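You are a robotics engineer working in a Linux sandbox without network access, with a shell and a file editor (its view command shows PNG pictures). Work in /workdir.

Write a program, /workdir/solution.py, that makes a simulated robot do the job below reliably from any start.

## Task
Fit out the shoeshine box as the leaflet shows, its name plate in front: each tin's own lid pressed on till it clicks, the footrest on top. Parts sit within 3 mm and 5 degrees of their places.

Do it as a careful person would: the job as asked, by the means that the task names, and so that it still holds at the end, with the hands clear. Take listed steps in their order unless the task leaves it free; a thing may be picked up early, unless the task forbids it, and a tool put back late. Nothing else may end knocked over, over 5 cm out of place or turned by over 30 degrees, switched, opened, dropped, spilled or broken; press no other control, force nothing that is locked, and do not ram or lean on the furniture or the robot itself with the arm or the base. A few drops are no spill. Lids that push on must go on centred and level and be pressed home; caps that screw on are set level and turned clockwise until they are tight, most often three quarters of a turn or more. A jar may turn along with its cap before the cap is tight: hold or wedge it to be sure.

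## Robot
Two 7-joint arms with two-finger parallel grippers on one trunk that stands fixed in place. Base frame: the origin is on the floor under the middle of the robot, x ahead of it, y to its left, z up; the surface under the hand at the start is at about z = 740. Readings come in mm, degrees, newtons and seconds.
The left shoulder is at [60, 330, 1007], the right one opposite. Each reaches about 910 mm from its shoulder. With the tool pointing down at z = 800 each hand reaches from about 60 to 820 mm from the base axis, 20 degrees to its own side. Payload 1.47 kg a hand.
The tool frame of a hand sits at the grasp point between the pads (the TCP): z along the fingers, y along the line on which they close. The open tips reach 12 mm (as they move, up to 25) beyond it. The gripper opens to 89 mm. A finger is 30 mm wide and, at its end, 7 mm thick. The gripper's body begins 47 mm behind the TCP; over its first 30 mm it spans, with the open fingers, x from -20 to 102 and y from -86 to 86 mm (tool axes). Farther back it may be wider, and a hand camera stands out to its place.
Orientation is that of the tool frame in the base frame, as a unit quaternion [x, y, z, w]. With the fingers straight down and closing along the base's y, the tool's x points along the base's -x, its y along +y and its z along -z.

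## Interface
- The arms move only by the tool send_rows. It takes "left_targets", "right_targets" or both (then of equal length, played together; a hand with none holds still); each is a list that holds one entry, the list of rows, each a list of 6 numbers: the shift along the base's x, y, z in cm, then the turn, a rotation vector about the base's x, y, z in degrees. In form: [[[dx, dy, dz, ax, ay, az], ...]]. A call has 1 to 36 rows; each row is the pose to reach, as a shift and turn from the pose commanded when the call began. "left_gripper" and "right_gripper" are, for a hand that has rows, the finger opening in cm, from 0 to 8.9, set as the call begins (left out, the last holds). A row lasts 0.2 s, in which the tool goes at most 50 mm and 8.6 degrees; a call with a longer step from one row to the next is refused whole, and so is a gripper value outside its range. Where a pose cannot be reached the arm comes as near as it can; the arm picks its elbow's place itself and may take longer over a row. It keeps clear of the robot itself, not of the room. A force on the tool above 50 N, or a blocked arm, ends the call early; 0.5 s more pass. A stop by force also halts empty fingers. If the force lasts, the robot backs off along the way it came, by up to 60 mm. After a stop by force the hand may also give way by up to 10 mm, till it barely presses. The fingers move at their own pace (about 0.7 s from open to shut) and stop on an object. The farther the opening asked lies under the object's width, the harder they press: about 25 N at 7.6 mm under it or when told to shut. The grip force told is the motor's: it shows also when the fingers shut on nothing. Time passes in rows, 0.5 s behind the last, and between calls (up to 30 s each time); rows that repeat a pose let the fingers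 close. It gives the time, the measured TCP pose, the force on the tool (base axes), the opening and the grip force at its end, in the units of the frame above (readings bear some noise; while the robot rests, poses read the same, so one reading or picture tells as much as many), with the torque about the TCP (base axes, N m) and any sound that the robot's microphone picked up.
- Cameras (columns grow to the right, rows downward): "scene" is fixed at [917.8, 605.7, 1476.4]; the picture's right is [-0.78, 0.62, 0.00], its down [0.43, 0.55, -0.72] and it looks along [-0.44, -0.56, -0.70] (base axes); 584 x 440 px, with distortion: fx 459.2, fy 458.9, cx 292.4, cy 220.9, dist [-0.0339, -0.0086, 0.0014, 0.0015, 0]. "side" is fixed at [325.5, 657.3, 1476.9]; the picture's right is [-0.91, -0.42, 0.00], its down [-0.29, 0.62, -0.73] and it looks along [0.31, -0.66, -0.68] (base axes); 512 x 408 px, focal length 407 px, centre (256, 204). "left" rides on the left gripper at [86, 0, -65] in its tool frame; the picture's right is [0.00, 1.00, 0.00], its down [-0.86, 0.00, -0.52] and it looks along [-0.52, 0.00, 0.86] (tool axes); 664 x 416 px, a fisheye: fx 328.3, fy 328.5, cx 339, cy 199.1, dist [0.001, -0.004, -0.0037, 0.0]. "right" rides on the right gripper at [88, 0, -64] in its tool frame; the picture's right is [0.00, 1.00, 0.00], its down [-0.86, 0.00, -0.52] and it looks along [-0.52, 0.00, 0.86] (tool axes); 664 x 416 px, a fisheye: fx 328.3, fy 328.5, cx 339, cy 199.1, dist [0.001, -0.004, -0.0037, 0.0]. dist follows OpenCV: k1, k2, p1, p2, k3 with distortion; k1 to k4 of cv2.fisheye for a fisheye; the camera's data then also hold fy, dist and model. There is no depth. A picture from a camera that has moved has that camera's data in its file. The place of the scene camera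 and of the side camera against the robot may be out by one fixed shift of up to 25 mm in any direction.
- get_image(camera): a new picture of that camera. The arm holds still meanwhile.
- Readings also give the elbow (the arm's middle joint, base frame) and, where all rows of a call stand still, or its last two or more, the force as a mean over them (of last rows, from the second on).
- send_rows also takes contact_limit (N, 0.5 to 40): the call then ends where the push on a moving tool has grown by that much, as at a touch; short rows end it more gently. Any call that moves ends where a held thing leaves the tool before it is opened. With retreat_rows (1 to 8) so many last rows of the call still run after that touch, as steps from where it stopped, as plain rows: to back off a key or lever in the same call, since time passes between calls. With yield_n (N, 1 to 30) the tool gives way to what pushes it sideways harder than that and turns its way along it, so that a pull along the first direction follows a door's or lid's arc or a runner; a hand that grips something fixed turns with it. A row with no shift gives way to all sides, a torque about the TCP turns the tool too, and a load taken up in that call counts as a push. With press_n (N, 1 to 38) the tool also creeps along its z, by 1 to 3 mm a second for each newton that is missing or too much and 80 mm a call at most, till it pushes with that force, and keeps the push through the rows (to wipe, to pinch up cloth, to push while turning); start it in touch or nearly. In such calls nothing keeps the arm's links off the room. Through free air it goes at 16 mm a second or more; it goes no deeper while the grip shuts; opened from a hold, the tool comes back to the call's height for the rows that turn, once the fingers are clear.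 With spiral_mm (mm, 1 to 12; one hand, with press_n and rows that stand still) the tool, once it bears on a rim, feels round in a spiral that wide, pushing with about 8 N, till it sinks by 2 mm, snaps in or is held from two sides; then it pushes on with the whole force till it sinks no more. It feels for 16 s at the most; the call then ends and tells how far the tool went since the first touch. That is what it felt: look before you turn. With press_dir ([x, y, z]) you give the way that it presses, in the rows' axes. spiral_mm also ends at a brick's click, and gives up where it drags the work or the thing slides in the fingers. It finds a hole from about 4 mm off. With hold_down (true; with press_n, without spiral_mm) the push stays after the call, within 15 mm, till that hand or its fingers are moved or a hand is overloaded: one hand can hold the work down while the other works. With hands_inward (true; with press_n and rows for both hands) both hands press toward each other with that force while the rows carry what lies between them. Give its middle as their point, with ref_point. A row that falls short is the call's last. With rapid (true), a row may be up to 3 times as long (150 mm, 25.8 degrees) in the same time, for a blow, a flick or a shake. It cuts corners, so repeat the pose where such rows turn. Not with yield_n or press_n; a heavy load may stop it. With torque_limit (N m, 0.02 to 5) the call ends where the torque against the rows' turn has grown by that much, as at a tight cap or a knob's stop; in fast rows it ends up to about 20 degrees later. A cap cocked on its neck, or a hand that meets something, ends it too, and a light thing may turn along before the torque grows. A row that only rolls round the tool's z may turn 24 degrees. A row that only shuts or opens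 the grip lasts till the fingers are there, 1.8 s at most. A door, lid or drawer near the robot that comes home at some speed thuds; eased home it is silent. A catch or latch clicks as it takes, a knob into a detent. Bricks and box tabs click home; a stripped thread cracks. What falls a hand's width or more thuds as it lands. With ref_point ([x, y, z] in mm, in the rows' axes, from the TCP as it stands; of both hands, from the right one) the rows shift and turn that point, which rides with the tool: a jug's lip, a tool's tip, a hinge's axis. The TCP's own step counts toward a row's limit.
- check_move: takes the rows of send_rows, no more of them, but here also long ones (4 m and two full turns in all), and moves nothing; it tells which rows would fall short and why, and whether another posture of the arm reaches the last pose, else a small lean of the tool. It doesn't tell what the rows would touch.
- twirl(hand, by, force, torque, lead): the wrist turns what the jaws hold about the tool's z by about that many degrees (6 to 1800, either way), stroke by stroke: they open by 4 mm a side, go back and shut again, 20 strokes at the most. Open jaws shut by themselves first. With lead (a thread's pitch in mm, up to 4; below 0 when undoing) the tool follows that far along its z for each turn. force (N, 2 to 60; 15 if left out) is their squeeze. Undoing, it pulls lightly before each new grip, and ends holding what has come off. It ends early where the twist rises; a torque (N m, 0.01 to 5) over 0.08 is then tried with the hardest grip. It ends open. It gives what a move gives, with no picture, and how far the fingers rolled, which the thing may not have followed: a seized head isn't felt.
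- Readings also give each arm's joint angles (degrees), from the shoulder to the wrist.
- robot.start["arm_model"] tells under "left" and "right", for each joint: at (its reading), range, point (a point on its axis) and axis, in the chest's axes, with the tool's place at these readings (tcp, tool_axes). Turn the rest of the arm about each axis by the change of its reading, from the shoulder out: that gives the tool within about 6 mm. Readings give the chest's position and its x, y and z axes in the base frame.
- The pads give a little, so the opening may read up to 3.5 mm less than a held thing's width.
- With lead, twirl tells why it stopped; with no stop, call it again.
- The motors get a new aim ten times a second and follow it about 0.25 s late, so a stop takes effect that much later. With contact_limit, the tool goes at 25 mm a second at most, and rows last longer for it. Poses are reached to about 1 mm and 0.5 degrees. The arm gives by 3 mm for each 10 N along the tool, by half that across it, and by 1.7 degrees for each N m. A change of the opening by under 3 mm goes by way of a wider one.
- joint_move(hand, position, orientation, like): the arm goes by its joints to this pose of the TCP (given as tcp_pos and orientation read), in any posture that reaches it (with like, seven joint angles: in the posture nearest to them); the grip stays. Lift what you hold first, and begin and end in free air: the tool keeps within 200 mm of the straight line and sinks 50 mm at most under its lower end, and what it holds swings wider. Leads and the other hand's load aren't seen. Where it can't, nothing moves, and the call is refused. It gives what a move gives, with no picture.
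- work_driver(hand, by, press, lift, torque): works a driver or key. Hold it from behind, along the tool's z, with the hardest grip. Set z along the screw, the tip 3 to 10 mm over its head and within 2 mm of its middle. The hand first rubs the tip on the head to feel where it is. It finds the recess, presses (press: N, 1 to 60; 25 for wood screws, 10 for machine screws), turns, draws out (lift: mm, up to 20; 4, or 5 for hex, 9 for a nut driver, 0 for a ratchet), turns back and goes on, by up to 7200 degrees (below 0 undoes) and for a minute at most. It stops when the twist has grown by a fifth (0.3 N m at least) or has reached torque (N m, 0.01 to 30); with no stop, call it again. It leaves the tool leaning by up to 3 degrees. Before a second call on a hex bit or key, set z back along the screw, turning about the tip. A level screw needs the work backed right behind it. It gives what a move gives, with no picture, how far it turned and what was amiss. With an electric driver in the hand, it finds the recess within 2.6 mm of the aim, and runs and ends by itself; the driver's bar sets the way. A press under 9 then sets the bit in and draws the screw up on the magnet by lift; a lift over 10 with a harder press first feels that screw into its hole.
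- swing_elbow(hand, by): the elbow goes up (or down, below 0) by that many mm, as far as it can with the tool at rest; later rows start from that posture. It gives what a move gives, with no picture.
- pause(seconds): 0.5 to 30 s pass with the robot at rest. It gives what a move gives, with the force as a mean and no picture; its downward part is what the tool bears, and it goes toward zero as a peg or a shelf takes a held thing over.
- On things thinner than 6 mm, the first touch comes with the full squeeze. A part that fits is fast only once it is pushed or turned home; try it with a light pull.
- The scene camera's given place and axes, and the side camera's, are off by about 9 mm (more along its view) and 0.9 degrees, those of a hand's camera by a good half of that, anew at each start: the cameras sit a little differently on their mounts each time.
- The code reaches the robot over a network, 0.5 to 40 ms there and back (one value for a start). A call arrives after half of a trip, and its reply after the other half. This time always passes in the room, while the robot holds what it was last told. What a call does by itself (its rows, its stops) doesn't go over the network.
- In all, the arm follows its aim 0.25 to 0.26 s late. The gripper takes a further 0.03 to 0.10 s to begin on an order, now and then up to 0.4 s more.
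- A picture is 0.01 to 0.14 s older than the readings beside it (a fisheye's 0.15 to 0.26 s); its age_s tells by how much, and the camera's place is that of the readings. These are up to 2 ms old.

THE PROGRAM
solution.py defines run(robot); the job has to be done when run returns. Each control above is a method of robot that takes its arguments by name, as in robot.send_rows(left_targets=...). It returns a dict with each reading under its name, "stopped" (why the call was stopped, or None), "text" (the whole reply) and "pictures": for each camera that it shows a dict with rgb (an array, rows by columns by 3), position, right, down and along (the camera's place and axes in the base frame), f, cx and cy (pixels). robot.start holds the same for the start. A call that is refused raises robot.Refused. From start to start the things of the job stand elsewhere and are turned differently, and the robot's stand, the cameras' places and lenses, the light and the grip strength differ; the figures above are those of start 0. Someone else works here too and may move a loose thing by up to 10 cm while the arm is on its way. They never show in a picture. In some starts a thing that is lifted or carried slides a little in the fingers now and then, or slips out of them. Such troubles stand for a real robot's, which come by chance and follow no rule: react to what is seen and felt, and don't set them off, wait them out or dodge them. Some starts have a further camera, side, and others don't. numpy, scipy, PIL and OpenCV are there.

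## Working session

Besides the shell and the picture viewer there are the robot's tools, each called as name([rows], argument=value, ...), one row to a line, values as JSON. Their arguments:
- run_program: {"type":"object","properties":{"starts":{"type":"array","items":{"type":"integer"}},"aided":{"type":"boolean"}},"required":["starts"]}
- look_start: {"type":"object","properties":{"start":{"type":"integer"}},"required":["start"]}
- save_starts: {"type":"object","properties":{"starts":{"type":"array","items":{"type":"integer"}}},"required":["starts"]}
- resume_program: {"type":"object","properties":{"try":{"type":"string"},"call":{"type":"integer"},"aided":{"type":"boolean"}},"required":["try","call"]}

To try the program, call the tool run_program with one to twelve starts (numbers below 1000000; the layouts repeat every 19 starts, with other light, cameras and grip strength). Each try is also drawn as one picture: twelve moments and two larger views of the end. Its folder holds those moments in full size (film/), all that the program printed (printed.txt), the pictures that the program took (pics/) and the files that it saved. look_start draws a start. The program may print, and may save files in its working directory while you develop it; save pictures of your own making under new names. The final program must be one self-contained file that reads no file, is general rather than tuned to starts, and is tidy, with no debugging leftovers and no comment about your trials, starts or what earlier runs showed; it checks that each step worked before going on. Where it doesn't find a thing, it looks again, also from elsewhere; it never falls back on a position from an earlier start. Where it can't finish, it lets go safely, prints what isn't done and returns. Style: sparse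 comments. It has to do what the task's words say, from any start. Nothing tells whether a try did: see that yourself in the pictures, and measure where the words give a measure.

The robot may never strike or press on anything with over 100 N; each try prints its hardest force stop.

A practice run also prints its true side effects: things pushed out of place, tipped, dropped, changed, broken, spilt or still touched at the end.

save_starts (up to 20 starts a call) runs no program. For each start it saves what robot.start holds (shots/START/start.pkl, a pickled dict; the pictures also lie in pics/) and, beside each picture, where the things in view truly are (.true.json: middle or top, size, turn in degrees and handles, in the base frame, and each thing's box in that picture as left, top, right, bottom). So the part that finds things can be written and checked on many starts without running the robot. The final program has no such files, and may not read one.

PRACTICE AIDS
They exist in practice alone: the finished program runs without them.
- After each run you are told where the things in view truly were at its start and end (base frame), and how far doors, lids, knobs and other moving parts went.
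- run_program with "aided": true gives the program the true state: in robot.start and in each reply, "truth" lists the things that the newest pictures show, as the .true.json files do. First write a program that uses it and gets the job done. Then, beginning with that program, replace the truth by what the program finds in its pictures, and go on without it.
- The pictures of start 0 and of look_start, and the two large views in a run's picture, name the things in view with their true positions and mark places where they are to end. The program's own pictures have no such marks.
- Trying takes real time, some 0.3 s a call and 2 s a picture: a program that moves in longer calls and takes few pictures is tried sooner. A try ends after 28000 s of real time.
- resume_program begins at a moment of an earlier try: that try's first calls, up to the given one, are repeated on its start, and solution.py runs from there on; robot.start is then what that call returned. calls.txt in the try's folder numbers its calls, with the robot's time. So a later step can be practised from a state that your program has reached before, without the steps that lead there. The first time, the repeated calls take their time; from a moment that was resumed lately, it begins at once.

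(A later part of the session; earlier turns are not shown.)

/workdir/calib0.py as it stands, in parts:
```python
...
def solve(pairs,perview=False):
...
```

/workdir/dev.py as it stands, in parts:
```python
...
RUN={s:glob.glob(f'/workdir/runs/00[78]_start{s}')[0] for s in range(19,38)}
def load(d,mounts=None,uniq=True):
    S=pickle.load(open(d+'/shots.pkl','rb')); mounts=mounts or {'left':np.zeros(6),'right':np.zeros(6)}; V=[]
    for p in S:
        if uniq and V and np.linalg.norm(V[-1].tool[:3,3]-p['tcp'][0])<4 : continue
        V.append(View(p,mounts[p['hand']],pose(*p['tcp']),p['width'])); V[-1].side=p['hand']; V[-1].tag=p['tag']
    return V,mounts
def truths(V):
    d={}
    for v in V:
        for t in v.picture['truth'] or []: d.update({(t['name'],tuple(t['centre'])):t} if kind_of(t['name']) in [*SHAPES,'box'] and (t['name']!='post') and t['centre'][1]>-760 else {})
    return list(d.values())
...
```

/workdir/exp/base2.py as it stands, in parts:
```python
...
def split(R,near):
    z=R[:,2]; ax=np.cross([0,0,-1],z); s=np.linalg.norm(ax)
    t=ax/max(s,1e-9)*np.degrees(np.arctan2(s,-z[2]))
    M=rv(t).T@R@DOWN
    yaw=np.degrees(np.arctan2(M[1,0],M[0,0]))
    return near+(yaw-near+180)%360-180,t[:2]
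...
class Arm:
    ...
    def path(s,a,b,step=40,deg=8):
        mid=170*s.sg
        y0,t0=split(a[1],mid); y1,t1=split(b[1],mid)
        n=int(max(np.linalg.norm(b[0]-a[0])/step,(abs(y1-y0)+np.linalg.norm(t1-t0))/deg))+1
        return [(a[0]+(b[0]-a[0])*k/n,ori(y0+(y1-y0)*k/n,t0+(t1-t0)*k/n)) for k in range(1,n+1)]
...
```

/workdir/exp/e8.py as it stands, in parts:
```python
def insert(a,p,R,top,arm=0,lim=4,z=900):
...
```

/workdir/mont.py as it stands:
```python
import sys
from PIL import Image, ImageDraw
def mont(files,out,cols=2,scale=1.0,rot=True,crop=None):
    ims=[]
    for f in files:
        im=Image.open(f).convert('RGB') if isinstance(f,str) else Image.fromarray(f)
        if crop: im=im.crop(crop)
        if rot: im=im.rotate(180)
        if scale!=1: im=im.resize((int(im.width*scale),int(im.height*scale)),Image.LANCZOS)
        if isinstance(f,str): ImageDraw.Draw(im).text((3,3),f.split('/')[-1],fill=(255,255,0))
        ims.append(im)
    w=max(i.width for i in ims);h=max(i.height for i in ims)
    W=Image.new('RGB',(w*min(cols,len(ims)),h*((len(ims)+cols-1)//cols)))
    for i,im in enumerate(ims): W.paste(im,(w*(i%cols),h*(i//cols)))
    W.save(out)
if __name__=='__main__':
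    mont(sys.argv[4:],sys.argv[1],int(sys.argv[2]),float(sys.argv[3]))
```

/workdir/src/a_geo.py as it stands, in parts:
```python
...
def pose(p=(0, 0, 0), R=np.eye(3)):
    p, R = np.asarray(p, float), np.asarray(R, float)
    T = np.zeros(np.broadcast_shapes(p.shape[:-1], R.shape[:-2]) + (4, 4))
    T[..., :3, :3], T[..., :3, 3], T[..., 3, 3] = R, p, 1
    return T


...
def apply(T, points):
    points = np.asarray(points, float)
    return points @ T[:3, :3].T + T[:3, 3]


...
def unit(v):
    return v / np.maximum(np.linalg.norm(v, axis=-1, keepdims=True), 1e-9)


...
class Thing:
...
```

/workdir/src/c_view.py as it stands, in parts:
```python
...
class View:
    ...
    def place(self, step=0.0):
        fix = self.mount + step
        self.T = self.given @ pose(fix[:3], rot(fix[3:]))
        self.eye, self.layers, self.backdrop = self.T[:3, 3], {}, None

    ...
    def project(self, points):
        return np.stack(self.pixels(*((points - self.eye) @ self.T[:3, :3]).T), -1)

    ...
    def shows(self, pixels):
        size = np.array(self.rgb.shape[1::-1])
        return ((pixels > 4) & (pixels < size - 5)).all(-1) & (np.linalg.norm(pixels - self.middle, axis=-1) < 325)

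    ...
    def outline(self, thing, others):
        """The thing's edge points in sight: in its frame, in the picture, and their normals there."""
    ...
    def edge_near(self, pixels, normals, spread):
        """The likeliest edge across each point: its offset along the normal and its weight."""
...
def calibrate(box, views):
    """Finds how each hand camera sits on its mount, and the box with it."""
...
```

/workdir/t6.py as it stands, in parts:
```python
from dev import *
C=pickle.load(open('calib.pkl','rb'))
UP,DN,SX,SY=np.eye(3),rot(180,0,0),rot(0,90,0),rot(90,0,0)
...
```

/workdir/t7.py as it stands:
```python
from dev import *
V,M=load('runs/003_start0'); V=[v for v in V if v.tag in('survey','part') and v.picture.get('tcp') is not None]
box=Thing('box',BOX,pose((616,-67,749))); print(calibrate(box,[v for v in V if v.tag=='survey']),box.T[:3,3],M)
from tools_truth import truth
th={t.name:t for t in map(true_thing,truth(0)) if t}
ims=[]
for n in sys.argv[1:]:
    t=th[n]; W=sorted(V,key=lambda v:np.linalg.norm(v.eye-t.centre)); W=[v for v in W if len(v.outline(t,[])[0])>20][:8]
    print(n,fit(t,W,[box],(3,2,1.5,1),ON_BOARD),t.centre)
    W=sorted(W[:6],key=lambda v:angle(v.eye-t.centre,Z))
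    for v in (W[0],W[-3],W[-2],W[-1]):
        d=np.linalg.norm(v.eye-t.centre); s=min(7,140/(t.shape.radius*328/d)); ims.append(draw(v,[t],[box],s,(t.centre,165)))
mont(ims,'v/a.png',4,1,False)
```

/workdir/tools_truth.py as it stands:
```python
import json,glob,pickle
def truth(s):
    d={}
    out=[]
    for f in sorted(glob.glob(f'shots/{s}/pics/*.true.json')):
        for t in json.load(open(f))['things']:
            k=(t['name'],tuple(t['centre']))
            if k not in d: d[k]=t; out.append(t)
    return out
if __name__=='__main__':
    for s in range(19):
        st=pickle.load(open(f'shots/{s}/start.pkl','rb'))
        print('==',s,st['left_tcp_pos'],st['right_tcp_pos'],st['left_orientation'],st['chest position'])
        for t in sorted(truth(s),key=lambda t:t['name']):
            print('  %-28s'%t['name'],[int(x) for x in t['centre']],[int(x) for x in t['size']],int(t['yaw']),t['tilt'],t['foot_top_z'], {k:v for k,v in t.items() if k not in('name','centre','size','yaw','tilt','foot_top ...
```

```bash
cd /workdir && python3 - <<'E'
import pickle
st=pickle.load(open('shots/0/start.pkl','rb'))
print(st.keys())
import pprint
pprint.pprint(st['arm_model'],width=200,compact=True)
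print(st['text'][:1500])
E
cat o1.txt | head -70
```

```text
dict_keys(['stopped', 'text', 'clock', 'left_tcp_pos', 'left_orientation', 'left_ft_force', 'left_moment', 'left_gripper_width', 'left_grip_force', 'left_joint angles', 'left_elbow', 'right_tcp_pos', 'right_orientation', 'right_ft_force', 'right_moment', 'right_gripper_width', 'right_grip_force', 'right_joint angles', 'right_elbow', 'chest position', 'chest axes', 'pictures', 'arm_model'])
{'left': {'at': [27.27, -6.54, 1.85, 111.44, 0.21, 75.09, -150.92],
          'axis': [[0.0, 0.0, -1.0], [0.4582, 0.8888, 0.0], [0.1012, -0.0522, -0.9935], [0.4865, 0.8737, 0.0037], [-0.8447, 0.4693, 0.2573], [0.4857, 0.8741, 0.0001], [0.0, 0.0, 1.0]],
          'point': [[60.0, 330.0, 0.0], [60.0, 330.0, 0.0], [30.3, 345.3, 291.1], [75.9, 319.9, 297.1], [382.5, 149.2, 283.8], [382.5, 149.2, 283.8], [448.9, 112.3, 186.8]],
          'range': [[-175.0, 175.0], [-116.0, 118.0], [-175.0, 175.0], [-3.0, 181.0], [-175.0, 175.0], [-95.0, 178.0], [-175.0, 175.0]],
          'slides': [False, False, False, False, False, False, False],
          'tcp': [449.0, 112.3, 37.0],
          'tool_axes': [[-1.0, -0.0004, 0.0], [-0.0004, 1.0, 0.0], [0.0, 0.0, -1.0]]},
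 'right': {'at': [65.65, -30.9, -48.23, 124.62, -23.04, 78.11, -153.22],
           'axis': [[0.0, 0.0, 1.0], [-0.911, 0.4123, 0.0], [-0.2117, -0.4678, 0.8581], [-0.343, 0.8577, 0.383], [0.8734, 0.4412, -0.206], [-0.4509, 0.8926, 0.0], [0.0, 0.0, -1.0]],
           'point': [[60.0, -330.0, 0.0], [60.0, -330.0, 0.0], [-2.0, -467.1, 251.4], [46.0, -455.9, 269.4], [371.9, -325.2, 268.6], [371.9, -325.2, 268.6], [439.8, -290.9, 171.6]],
           'range': [[-175.0, 175.0], [-116.0, 118.0], [-175.0, 175.0], [-3.0, 181.0], [-175.0, 175.0], [-95.0, 178.0], [-175.0, 175.0]],
           'slides': [False, False, False, False, False, False, False],
           'tcp': [439.8, -290.9, 21.8],
           'tool_axes': [[-1.0, -0.0003, 0.0], [-0.0004, 1.0, 0.0], [0.0, 0.0, -1.0]]}}
clock: 0.0
left_tcp_pos: [448.9, 112.5, 1044.0]
left_orientation: [0.0, 1.0, 0.0, 0.0]
left_ft_force: [0.1, 0.4, 0.2]
left_moment: [-0.01, 0.01, 0.01]
left_gripper_width: 88.9
left_grip_force: 0.0
left_joint angles: [27.3, -6.5, 1.9, 111.4, 0.2, 75.1, -150.9]
left_elbow: [76.1, 321.4, 1302.3]
right_tcp_pos: [439.9, -290.9, 1028.9]
right_orientation: [0.0, 1.0, 0.0, 0.0]
right_ft_force: [0.2, 0.4, 0.0]
right_moment: [0.06, -0.01, 0.01]
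right_gripper_width: 88.9
right_grip_force: 0.0
right_joint angles: [65.6, -30.9, -48.2, 124.6, -23.0, 78.1, -153.2]
right_elbow: [45.8, -452.2, 1274.6]
chest position: [-0.1, -0.1, 1006.9]
chest axes: [[1.0, 0.0004, 0.0], [-0.0004, 1.0, 0.0], [0.0, 0.0, 1.0]]
19      footrest BAD [-1.4 12.7 -0.6] tilt 0.6 0 [3.14 1.63 0.38 0.71 2.29] 2nd  9.8
19 short divider BAD [0.1 0.9 2.2] tilt 1.6 0 [2.14 0.61 0.38 0.75 2.62] 2nd  16.0
19       tan lid BAD [0.1 0.3 3.7] tilt 5.1 0 [4.5  2.54 0.49 0.57 3.37] 2nd [2.53 1.22 0.33 0.52 2.29] 19.3
19   oxblood lid BAD [0.8 0.8 4.9] tilt 4.8 0 [3.79 1.94 0.46 0.58 3.92] 2nd  21.6
19   oxblood tin BAD [ 0.  -0.6  1. ] tilt 3.4 0 [2.87 1.41 0.36 0.63 2.03] 2nd [1.72 0.35 0.34 0.59 1.96] 27.3
19     black tin BAD [ 0.2  0.7 -1.4] tilt 3.2 0 [3.63 1.98 0.41 0.66 1.95] 2nd [1.5  0.63 0.22 0.36 3.09] 29.2
19         brush BAD [1.2 0.9 5. ] tilt 4.6 0 [1.72 0.68 0.26 0.43 4.18] 2nd  39.3
19 3.1 2.2 2.2 2.1 2.1 4.5 3.8 3.9 3.5 2.9 3.6 4.1 3.9 2.3 1.7 39
20  long divider BAD [ 2.1 -1.4 -0.7] tilt 2.6 0 [2.33 0.92 0.35 0.74 1.87] 2nd [1.9  0.7  0.3  0.56 2.17] 11.5
20 short divider BAD [ 1.8 -1.8  3.8] tilt 4.9 0 [2.37 0.64 0.43 0.73 2.6 ] 2nd  13.7
20 short divider BAD [ -13. -303.    0.] tilt 28.3 0 [1.63 0.95 0.17 0.22 1.44] 2nd [1.51 0.78 0.18 0.   0.57] 15.4
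20       tan lid BAD [ 1.7 -2.3  0.7] tilt 6.4 0 [3.41 2.03 0.34 0.52 1.89] 2nd [2.67 1.2  0.37 0.44 3.7 ] 18.9
20   oxblood lid BAD [ 5.3 -0.7 -2.8] tilt 1.0 0 [2.21 1.24 0.24 0.62 0.55] 2nd [1.72 0.29 0.36 0.47 3.43] 20.3
20     black lid BAD [  1.1 688.4   7.9] tilt 10.9 0 [3.34 1.95 0.35 0.49 3.86] 2nd [2.69 1.59 0.28 0.72 0.99] 22.1
20   oxblood tin BAD [ 0.1 -0.6  0.4] tilt 4.6 0 [3.6  1.92 0.42 0.59 3.5 ] 2nd [2.31 1.03 0.32 0.71 1.03] 26.7
20     black tin BAD [   3.9 -687.8   -4.4] tilt 4.8 0 [2.8  1.59 0.3  0.7  0.99] 2nd  28.2
20          post BAD [0.1 0.2 2.4] tilt 69.1 70 [2.53 1.23 0.33 0.68 1.31] 2nd  32.1
20        dauber BAD [0.8 0.9 0.6] tilt 101.2 97 [1.99 0.98 0.25 0.69 0.74] 2nd [0.94 0.74 0.05 0.33 0.7 ] 33.2
20         brush BAD [ 15.8  -7.4 -14.9] tilt 3.3 0 [1.48 0.92 0.14 0.77 0.33] 2nd  34.1
20 3.6 2.3 2.4 1.6 2.5 3.4 2.2 3.3 3.7 3.6 2.8 4.2 2.5 2.0 1.5 34
21      footrest BAD [-0.5 12.9 -0.6] tilt 0.6 0 [3.33 1.69 0.41 0.69 4.25] 2nd  12.1
21  long divider BAD [1.3 0.9 1.3] tilt 4.6 0 [2.49 0.8  0.42 0.74 4.  ] 2nd  16.7
21       tan lid BAD [-0.1 -0.4  0.9] tilt 4.6 0 [4.09 2.31 0.45 0.59 4.25] 2nd [2.62 1.13 0.37 0.41 4.06] 27.1
21   oxblood lid BAD [ 0.2  0.6 -0.1] tilt 16.5 13 [3.45 1.83 0.41 0.63 2.98] 2nd  29.2
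21   oxblood tin BAD [0.3 1.2 0.8] tilt 4.8 0 [3.57 1.83 0.44 0.55 3.92] 2nd [2.31 0.5  0.45 0.57 3.94] 40.3
21     black tin BAD [0.5 1.5 0.9] tilt 4.8 0 [3.94 2.01 0.48 0.57 3.96] 2nd  43.6
21          post BAD [-1.5  0.6 -2.2] tilt 90.1 90 [4.01 2.21 0.45 0.84 2.23] 2nd  51.6
21         brush BAD [-0.8 -1.9  0.5] tilt 3.6 0 [1.97 0.89 0.27 0.49 5.14] 2nd  59.5
21 3.3 2.5 2.2 2.1 2.6 4.1 3.5 3.7 3.7 3.6 3.9 4.4 4.0 2.2 2.0 59
22 short divider BAD [-0.3  1.4  2.5] tilt 2.2 0 [2.1  0.58 0.38 0.68 2.82] 2nd  26.1
22       tan lid BAD [-0.4 -0.8  2.6] tilt 4.4 0 [4.38 2.47 0.48 0.53 4.43] 2nd [2.87 1.39 0.37 0.56 4.01] 31.0
22   oxblood lid BAD [-0.5  0.2  2.3] tilt 3.4 0 [3.84 1.96 0.47 0.6  3.8 ] 2nd  33.2
22     black lid BAD [-0.8  0.1  2.9] tilt 5.7 0 [3.79 1.98 0.45 0.63 3.93] 2nd [3.12 1.94 0.29 0.47 3.28] 35.6
22       tan tin BAD [0.1 0.4 0.5] tilt 3.5 0 [3.54 1.66 0.47 0.59 4.  ] 2nd [1.82 1.23 0.15 0.31 2.39] 38.6
22   oxblood tin BAD [-1.2  0.5 -0.2] tilt 3.6 0 [3.54 1.78 0.44 0.62 4.69] 2nd [1.85 0.87 0.25 0.42 3.37] 41.2
22     black tin BAD [ 0.3 -0.4  1.2] tilt 3.6 0 [3.41 1.83 0.39 0.6  3.29] 2nd  43.7
22          post BAD [-0.  -0.4  2.3] tilt 86.3 86 [3.72 1.98 0.44 0.67 1.83] 2nd  48.2
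22         brush BAD [ 0.4 -1.1  2.7] tilt 3.9 0 [1.75 0.59 0.29 0.47 3.88] 2nd  53.3
22 3.8 2.4 2.3 2.1 2.4 4.4 3.8 3.8 3.5 3.5 3.4 4.1 3.7 1.9 1.8 53
23 short divider BAD [0.4 0.8 2.9] tilt 2.0 0 [2.32 0.67 0.41 0.75 2.76] 2nd [2.1  0.56 0.38 0.78 2.7 ] 19.4
23   oxblood tin BAD [-0.1  0.8  1.1] tilt 3.5 0 [3.52 1.86 0.41 0.64 4.57] 2nd [2.28 0.46 0.46 0.63 3.95] 38.2
23     black tin BAD [0.7 0.9 1.9] tilt 3.6 0 [3.81 1.98 0.46 0.63 3.95] 2nd  40.8
23          post BAD [2.8 1.2 4.5] tilt 89.6 90 [3.21 1.76 0.36 0.66 1.25] 2nd [0. 0. 0. 0. 0.] 45.5
23        dauber BAD [0.5 1.1 3.4] tilt 0.9 0 [1.52 0.51 0.25 0.67 3.1 ] 2nd [1.15 0.82 0.08 0.23 4.54] 48.3
23 3.7 2.4 2.3 2.1 2.0 4.2 3.7 3.8 3.7 3.5 3.8 3.8 3.2 1.5 1.9 51
24   oxblood lid BAD [0.5 0.6 3.4] tilt 3.8 0 [3.79 2.   0.45 0.72 3.14] 2nd  29.7
24   oxblood tin BAD [-0.7  1.1 -0. ] tilt 3.3 0 [3.46 1.82 0.41 0.69 4.55] 2nd [1.94 0.46 0.37 0.66 3.78] 39.7
24     black tin BAD [-0.1  0.3  1.1] tilt 3.1 0 [3.59 2.02 0.39 0.66 3.78] 2nd  42.2
24        dauber BAD [-0.2  0.8  2.1] tilt 1.3 0 [2.45 1.36 0.27 0.67 4.12] 2nd [1.03 0.67 0.09 0.24 5.9 ] 52.1
24 3.8 2.3 2.3 2.2 2.9 4.4 3.8 3.8 3.5 3.5 3.6 4.4 4.2 2.4 1.9 55
25 short divider BAD [0.3 0.7 5.7] tilt 4.0 0 [2.48 0.71 0.44 0.72 2.6 ] 2nd [2.13 0.61 0.38 0.8  2.61] 21.1
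25        bottle BAD [ 0.8  1.8 -0.2] tilt 94.3 90 [2.66 1.52 0.29 0.76 1.32] 2nd [1.47 0.64 0.21 0.47 2.68] 25.1
25       tan lid BAD [-0.7  0.3  1.6] tilt 4.1 0 [4.28 2.46 0.46 0.6  4.39] 2nd [2.89 1.41 0.37 0.54 3.59] 27.4
25   oxblood lid BAD [-0.4  0.5  1. ] tilt 3.5 0 [3.77 1.98 0.45 0.67 3.69] 2nd  29.5
25     black lid BAD [-0.9  0.6  0.4] tilt 4.3 0 [3.75 2.08 0.42 0.68 4.  ] 2nd [3.2  1.97 0.31 0.46 3.79] 32.3
25   oxblood tin BAD [-0.1  1.1  1.1] tilt 4.8 0 [3.47 1.92 0.39 0.61 4.03] 2nd [2.1  0.58 0.38 0.6  3.78] 37.0
25     black tin BAD [0.7 0.9 2. ] tilt 3.9 0 [3.56 1.94 0.41 0.61 3.82] 2nd [1.68 0.88 0.2  0.35 1.64] 39.2
25        dauber BAD [-0.   0.8  2.1] tilt 0.6 0 [2.33 1.23 0.27 0.63 4.5 ] 2nd [2.04 1.59 0.11 0.27 2.12] 45.5
25 4.0 2.4 2.5 2.1 2.7 4.3 3.8 3.8 3.6 3.5 3.6 4.3 3.6 2.3 2.7 47
26 short divider BAD [0.6 0.4 3.4] tilt 2.7 0 [2.35 0.66 0.42 0.75 2.81] 2nd [2.34 0.62 0.43 0.68 2.66] 19.7
26 short divider BAD [0.6 1.2 6.1] tilt 4.6 0 [2.34 0.61 0.43 0.68 2.67] 2nd  22.1
26        bottle BAD [0.1 1.3 2.5] tilt 0.8 0 [2.45 1.15 0.32 0.8  0.98] 2nd  23.6
26   oxblood lid BAD [-0.4  1.   3.5] tilt 3.6 0 [3.9  2.06 0.46 0.52 3.55] 2nd  28.8
26     black lid BAD [0.1 0.5 1.2] tilt 4.0 0 [3.83 2.09 0.43 0.52 3.71] 2nd [3.13 1.88 0.31 0.55 3.24] 30.7
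26   oxblood tin BAD [-0.4  1.2 -0.5] tilt 5.0 0 [3.58 1.95 0.41 0.6  4.24] 2nd [1.96 0.57 0.35 0.61 3.23] 35.8
26     black tin BAD [1.  0.6 1.8] tilt 4.9 0 [3.43 1.86 0.39 0.65 3.24] 2nd  38.2
26          post BAD [0.5 0.3 2.4] tilt 94.2 93 [3.94 2.28 0.41 0.57 2.89] 2nd [3.82 2.22 0.4  0.67 2.99] 40.9
26        dauber BAD [-464.8 -336.5   -9.9] tilt 59.9 0 [2.13 1.54 0.15 0.26 1.98] 2nd [1.88 1.39 0.12 0.31 1.75] 46.6
26         brush BAD [478.3 333.   14.3] tilt 10.9 0 [ 0.4  -0.01  0.1   0.25  2.43] 2nd [0.37 0.16 0.05 0.18 0.29] 48.8
26 3.7 2.4 2.3 2.3 2.4 4.4 3.9 3.8 3.7 3.6 3.4 3.9 3.8 2.1 0.4 49
```

```bash
cd /workdir && sed -i 's/^from tools_truth import truth/[v.place() for v in V]\nfrom tools_truth import truth/' t7.py && OMP_NUM_THREADS=1 python3 t7.py 'tan lid' 'tan tin' 'dauber' 'brush'
```

```text
0.6772205213683187 [615.85 -66.44 749.  ] {'left': array([ 4.7 ,  0.3 , 10.45,  0.27,  0.36, -0.16]), 'right': array([ 3.79,  8.38, -5.26, -0.26,  0.68,  0.06])}
tan lid 0.6159757429934337 [ 500.73 -287.52  754.  ]
tan tin 0.5433696190019124 [500.87 236.8  759.  ]
dauber 0.29563547398659 [562.61 194.04 783.  ]
brush 0.39752805742829667 [ 642.28 -379.22  770.  ]
```

View /workdir/v/a.png

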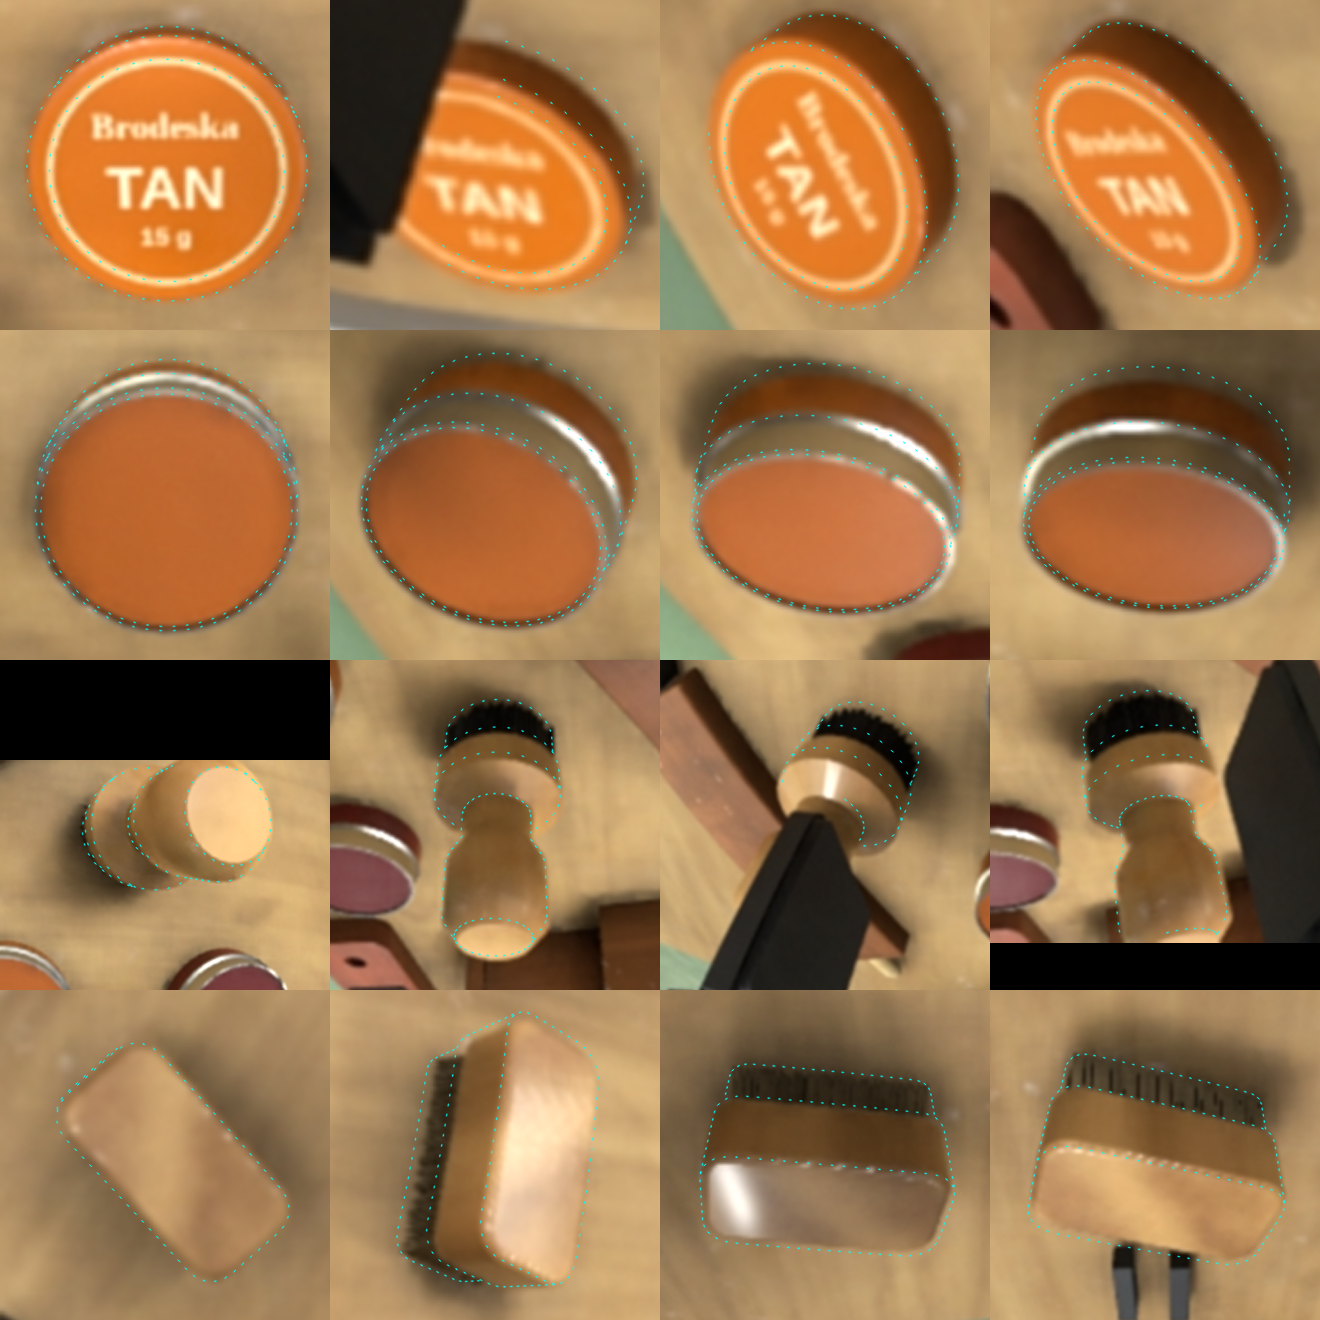

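```bash
cd /workdir && cat > t8.py <<'E'
from dev import *
from collections import defaultdict
from tools_truth import truth
C=pickle.load(open('calib.pkl','rb'))
sets=[]
for d,s in (('runs/003_start0',0),('runs/004_start9',9)):
    V,M=load(d); V=[v for v in V if v.tag!='start']; TR=truth(s)
    f=[t for t in TR if t['name']=='footrest'][0]['centre']
    box=Thing('box',BOX,pose((f[0]+145,f[1],749))); calibrate(box,[v for v in V if v.tag=='survey']); [v.place() for v in V]
    sets.append(([v for v in V if v.tag in('survey','part')],box,TR))
for s in (21,22,23,24,25,27,28,29,30):
    M,T=C[s]; V,M=load(RUN[s],M); sets.append(([v for v in V if v.tag=='survey'],Thing('box',BOX,T),truths(V)))
acc=defaultdict(list)
for V,box,TR in sets:
    things=[t for t in map(true_thing,[t for t in TR if t['centre'][1]>-760]) if t]
    for t in things:
        if t.name=='post': continue
        W=[v for v in V if np.linalg.norm(v.eye-t.centre)<380]
        if len(W)<2: continue
        fit(t,W,things+[box],(1.5,1),np.array([1,1,.01,.01,.01,1]))
        for v in W:
            local,px,n=v.outline(t,things+[box])
            if len(local)<10: continue
            pts=apply(t.T,local); off,w=v.edge_near(px,n,1.5)
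            rnd=t.name.split()[-1] in('tin','lid','bottle','dauber')
            out=unit(local*(1,1,0)) if rnd else np.where((abs(local[:,:1])-abs(local[:,0]).max()>abs(local[:,1:2])-abs(t.shape.corners[:,1]).max())|(abs(local[:,1:2])<abs(t.shape.corners[:,1]).max()-9),np.sign(local)*X,np.sign(local)*Y)
            a=np.sum((v.project(apply(t.T,local+.1*out))-px)*n,1)*10; b=np.sum((v.project(apply(t.T,local+.1*Z))-px)*n,1)*10
            zs=np.unique(t.shape.corners[:,2].round(1))
            for l,aa,bb,o,ww,ou in zip(local,a,b,off,w,out):
                z=round(l[2],1); ring=z in zs
                key=(t.name.split()[-1] if 'div' not in t.name else t.name,z if ring else 'side%d'%zs[np.searchsorted(zs,z)-1],(round(np.hypot(*l[:2])) if ring else 0) if rnd else 'xy'[int(ou[1]!=0)])
                acc[key].append((aa,bb,o,ww))
for k in sorted(acc,key=str):
    A=np.array(acc[k])
    if len(A)<150: continue
    x=np.zeros(2)
    for _ in range(10):
        w=A[:,3]/(1+((A[:,2]-A[:,:2]@x)/1)**2)**2
        x=np.linalg.solve(A[:,:2].T@(A[:,:2]*w[:,None])+np.eye(2),A[:,:2].T@(w*A[:,2]))
    print(k,len(A),'dr,dz',x.round(1),'w',w.mean().round(2))
E
OMP_NUM_THREADS=1 python3 t8.py
cat > t9.py <<'E'
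from dev import *
C=pickle.load(open('calib.pkl','rb')); ims=[]
for s in (21,22,23,24,25,26,27,28,29,30,32,34):
    M,T=C[s]; V,M=load(RUN[s],M); V=[v for v in V if v.tag=='survey']
    L=T@pose((169,0,0),rot(0,30,0))
    g=np.mgrid[306:0:-.75,207:-207:-.75]; P=apply(L,np.c_[np.zeros(g[0].size),g[1].ravel(),g[0].ravel()])
    v=max(V,key=lambda v:v.shows(v.project(P[::97])).mean()-np.linalg.norm(v.eye-P.mean(0))/3000)
    ims.append(cv2.remap(v.picture['rgb'],v.project(P).reshape(*g[0].shape,2).astype(np.float32),None,cv2.INTER_CUBIC))
mont(ims,'v/a.png',3,.9,False)
E
OMP_NUM_THREADS=1 python3 t9.py
```

```text
('bottle', 'side10', 0) 482 dr,dz [ 0.1 -0. ] w 0.62
('bottle', 'side70', 0) 232 dr,dz [ 0.1 -0. ] w 0.71
('bottle', np.float64(0.0), 17) 250 dr,dz [-0.3  0.7] w 0.38
('bottle', np.float64(10.0), 17) 248 dr,dz [-0.2  2.4] w 0.6
('bottle', np.float64(50.0), 17) 236 dr,dz [0.3 2.3] w 0.69
('bottle', np.float64(70.0), 13) 224 dr,dz [-0.2  0.9] w 0.69
('bottle', np.float64(92.0), 13) 483 dr,dz [0.1 0.3] w 0.63
('brush', 'side18', 'x') 181 dr,dz [-0.5  0. ] w 0.42
('brush', 'side18', 'y') 213 dr,dz [-0.1  0. ] w 0.33
('brush', np.float64(0.0), 'x') 518 dr,dz [-0.5  1.2] w 0.4
('brush', np.float64(0.0), 'y') 214 dr,dz [-1.1  0.7] w 0.38
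('brush', np.float64(18.0), 'x') 646 dr,dz [-0.3  0.6] w 0.47
('brush', np.float64(18.0), 'y') 280 dr,dz [-0.3  0.4] w 0.43
('brush', np.float64(42.0), 'x') 1412 dr,dz [-0.5 -1.3] w 0.41
('brush', np.float64(42.0), 'y') 665 dr,dz [-0.6 -1.2] w 0.35
('dauber', 'side14', 0) 234 dr,dz [-0.3 -0. ] w 0.44
('dauber', 'side48', 0) 347 dr,dz [-0.2 -0. ] w 0.47
('dauber', np.float64(0.0), 16) 543 dr,dz [-0.1  3.2] w 0.55
('dauber', np.float64(14.0), 18) 612 dr,dz [-0.4  1.3] w 0.45
('dauber', np.float64(24.0), 18) 938 dr,dz [0.1 2.5] w 0.5
('dauber', np.float64(31.0), 9) 475 dr,dz [0.4 1.4] w 0.57
('dauber', np.float64(48.0), 13) 389 dr,dz [-0.3 -0.7] w 0.41
('dauber', np.float64(63.0), 13) 411 dr,dz [0.1 0.6] w 0.43
('dauber', np.float64(69.0), 9) 1077 dr,dz [-0.3  1.3] w 0.48
('footrest', 'side0', 'y') 275 dr,dz [-0.4  0. ] w 0.59
('footrest', 'side14', 'x') 2583 dr,dz [-1.6  0. ] w 0.57
('footrest', np.float64(0.0), 'x') 4440 dr,dz [-0.9 -0.6] w 0.77
('footrest', np.float64(14.0), 'x') 22429 dr,dz [-0.1  0.3] w 0.65
('footrest', np.float64(14.0), 'y') 859 dr,dz [-0.1 -0. ] w 0.64
('footrest', np.float64(16.0), 'x') 24775 dr,dz [-0.  -0.4] w 0.74
('lid', 'side0', 0) 454 dr,dz [-0.4  0. ] w 0.65
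('lid', np.float64(0.0), 26) 2087 dr,dz [-0.4  0.8] w 0.63
('lid', np.float64(10.0), 21) 3646 dr,dz [ 0.2 -0.6] w 0.41
('lid', np.float64(10.0), 26) 4555 dr,dz [-0.1  0. ] w 0.64
('long divider', 'side0', 'y') 859 dr,dz [-0.9  0. ] w 0.62
('long divider', 'side20', 'x') 1931 dr,dz [-0.6 -0. ] w 0.45
('long divider', 'side20', 'y') 883 dr,dz [-0.8  0. ] w 0.54
('long divider', np.float64(0.0), 'x') 5060 dr,dz [-2.2 -4.3] w 0.33
('long divider', np.float64(20.0), 'x') 261 dr,dz [ 0.3 -1.1] w 0.82
('long divider', np.float64(40.0), 'x') 9317 dr,dz [ 0.1 -0.1] w 0.81
('long divider', np.float64(40.0), 'y') 220 dr,dz [-0.3  0.3] w 0.72
('short divider', 'side0', 'x') 400 dr,dz [-0.2  0. ] w 0.4
('short divider', 'side0', 'y') 646 dr,dz [-0.5  0. ] w 0.43
('short divider', 'side20', 'y') 633 dr,dz [-0.9  0. ] w 0.47
('short divider', np.float64(0.0), 'x') 2602 dr,dz [-0.7  0.7] w 0.35
('short divider', np.float64(40.0), 'x') 5102 dr,dz [0.1 0.2] w 0.74
('short divider', np.float64(40.0), 'y') 176 dr,dz [-0.2  0.2] w 0.64
('tin', 'side0', 0) 673 dr,dz [0.1 0. ] w 0.49
('tin', 'side13', 0) 336 dr,dz [-0.7  0. ] w 0.33
('tin', np.float64(0.0), 24) 2279 dr,dz [0.2 3.8] w 0.58
('tin', np.float64(13.0), 24) 2901 dr,dz [ 0.2 -1. ] w 0.55
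('tin', np.float64(19.9), 23) 5044 dr,dz [-0.9  0.7] w 0.5
('tin', np.float64(20.0), 22) 5042 dr,dz [-0.3  0.8] w 0.63
```

View /workdir/v/a.png

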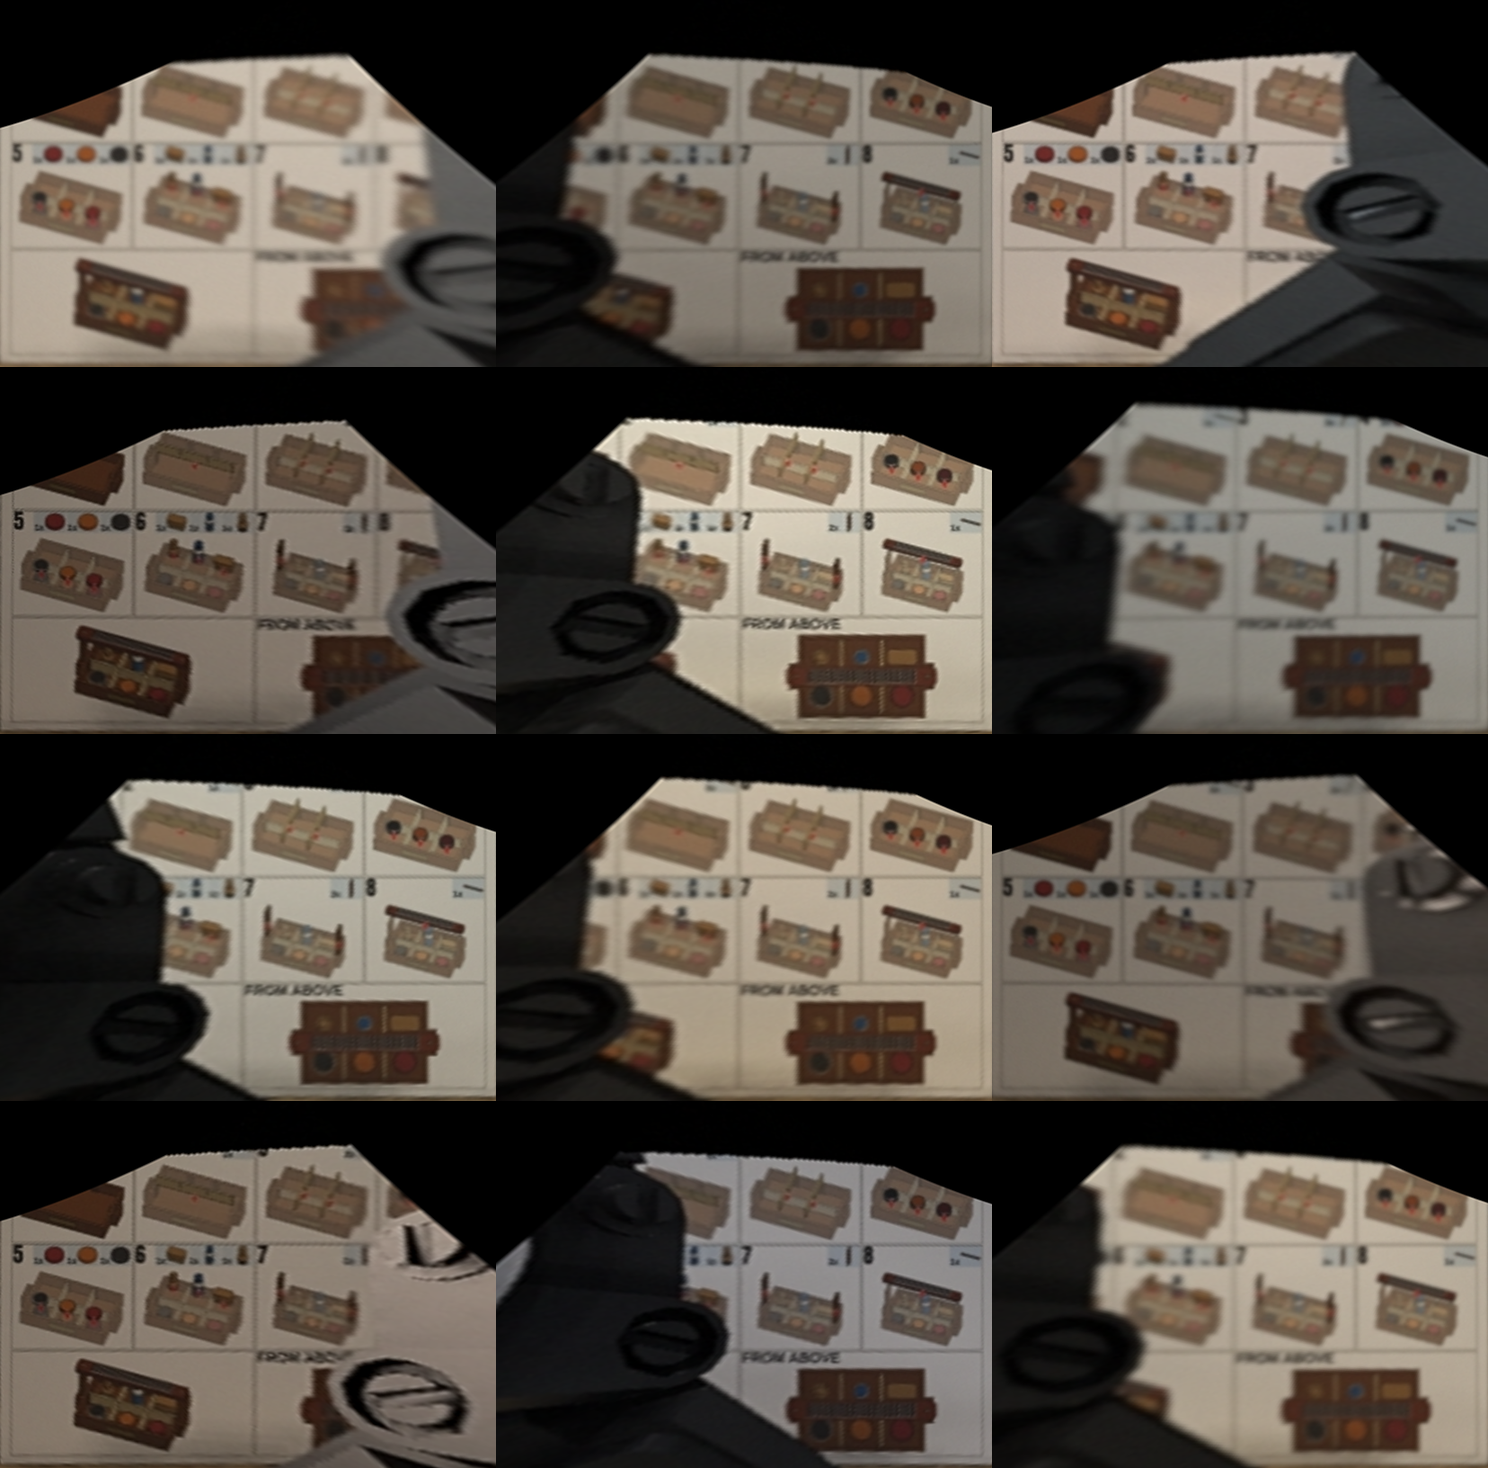

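```bash
cd /workdir && python3 - <<'E'
from tools_truth import truth
for t in truth(0): print(t['name'],t['size'],t['foot_top_z'],end=' | ')
E
python3 - <<'E'
import sys; sys.path.insert(0,'/workdir')
import os; os.chdir('/workdir')
from dev import *
V,M=load('runs/010_start0',uniq=False)
print([(i,v.tag) for i,v in enumerate(V)])
V2,M=load('runs/009_start0',uniq=False)
print([(i,v.tag) for i,v in enumerate(V2)])
C=pickle.load(open('calib.pkl','rb'))
M,T=C[22]; W,M=load(RUN[22],M); W=[v for v in W if v.tag=='survey']
ims=[]
L=T@pose((-92,0,0))
g=np.mgrid[55:-5:-.5,150:-150:-.5]; P=apply(L,np.c_[np.zeros(g[0].size),g[1].ravel(),g[0].ravel()])
for v in sorted(W,key=lambda v:v.eye[0])[:4]:
    ims.append(cv2.remap(v.picture['rgb'],v.project(P).reshape(*g[0].shape,2).astype(np.float32),None,cv2.INTER_CUBIC))
mont(ims,'v/b.png',2,1,False)
mont([V[i].picture['rgb'] for i in (3,4,-4,-3)]+[V2[i].picture['rgb'] for i in (1,4)],'v/a.png',2,1,False)
E
```

```text
long divider [263.0, 6.0, 40.0] [749.0, 789.0] | short divider [165.0, 6.0, 40.0] [749.0, 789.0] | footrest post [40.0, 12.0, 154.0] [749.0, 761.0] | short divider [165.0, 6.0, 40.0] [749.0, 789.0] | footrest post [40.0, 12.0, 154.0] [740.0, 752.0] | footrest [334.0, 42.0, 16.0] [749.0, 765.0] | small black polish tin [48.0, 48.0, 20.0] [749.0, 769.0] | small tan polish tin [48.0, 48.0, 20.0] [749.0, 769.0] | small oxblood polish tin [48.0, 48.0, 20.0] [749.0, 769.0] | wax dauber [36.0, 36.0, 69.0] [749.0, 818.0] | shoe white bottle [34.0, 34.0, 92.0] [749.0, 841.0] | small buffing brush [66.0, 34.0, 42.0] [749.0, 791.0] | small black polish lid [52.0, 51.0, 10.0] [749.0, 759.0] | small tan polish lid [52.0, 51.0, 10.0] [749.0, 759.0] | small oxblood polish lid [52.0, 51.0, 10.0] [749.0, 759.0] | shoeshine box [322.0, 184.0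, 50.0] [749.0, 799.0] | [(0, 'look'), (1, 'held'), (2, 'up'), (3, 'up'), (4, 'pre'), (5, 'in'), (6, 'after'), (7, 'look'), (8, 'held'), (9, 'up'), (10, 'up'), (11, 'pre'), (12, 'in'), (13, 'after'), (14, 'pegs'), (15, 'pegs'), (16, 'held'), (17, 'pre'), (18, 'after'), (19, 'end')]
[(0, 'held'), (1, 'pre'), (2, 'after'), (3, 'held'), (4, 'pre'), (5, 'after'), (6, 'held'), (7, 'pre'), (8, 'after'), (9, 'look'), (10, 'held'), (11, 'pre'), (12, 'after'), (13, 'look'), (14, 'held'), (15, 'pre'), (16, 'after'), (17, 'look'), (18, 'held'), (19, 'pre'), (20, 'after'), (21, 'look'), (22, 'held'), (23, 'pre'), (24, 'pressed'), (25, 'after'), (26, 'look'), (27, 'held'), (28, 'pre'), (29, 'pressed'), (30, 'after'), (31, 'look'), (32, 'held'), (33, 'pre'), (34, 'pressed'), (35, 'after')]
```

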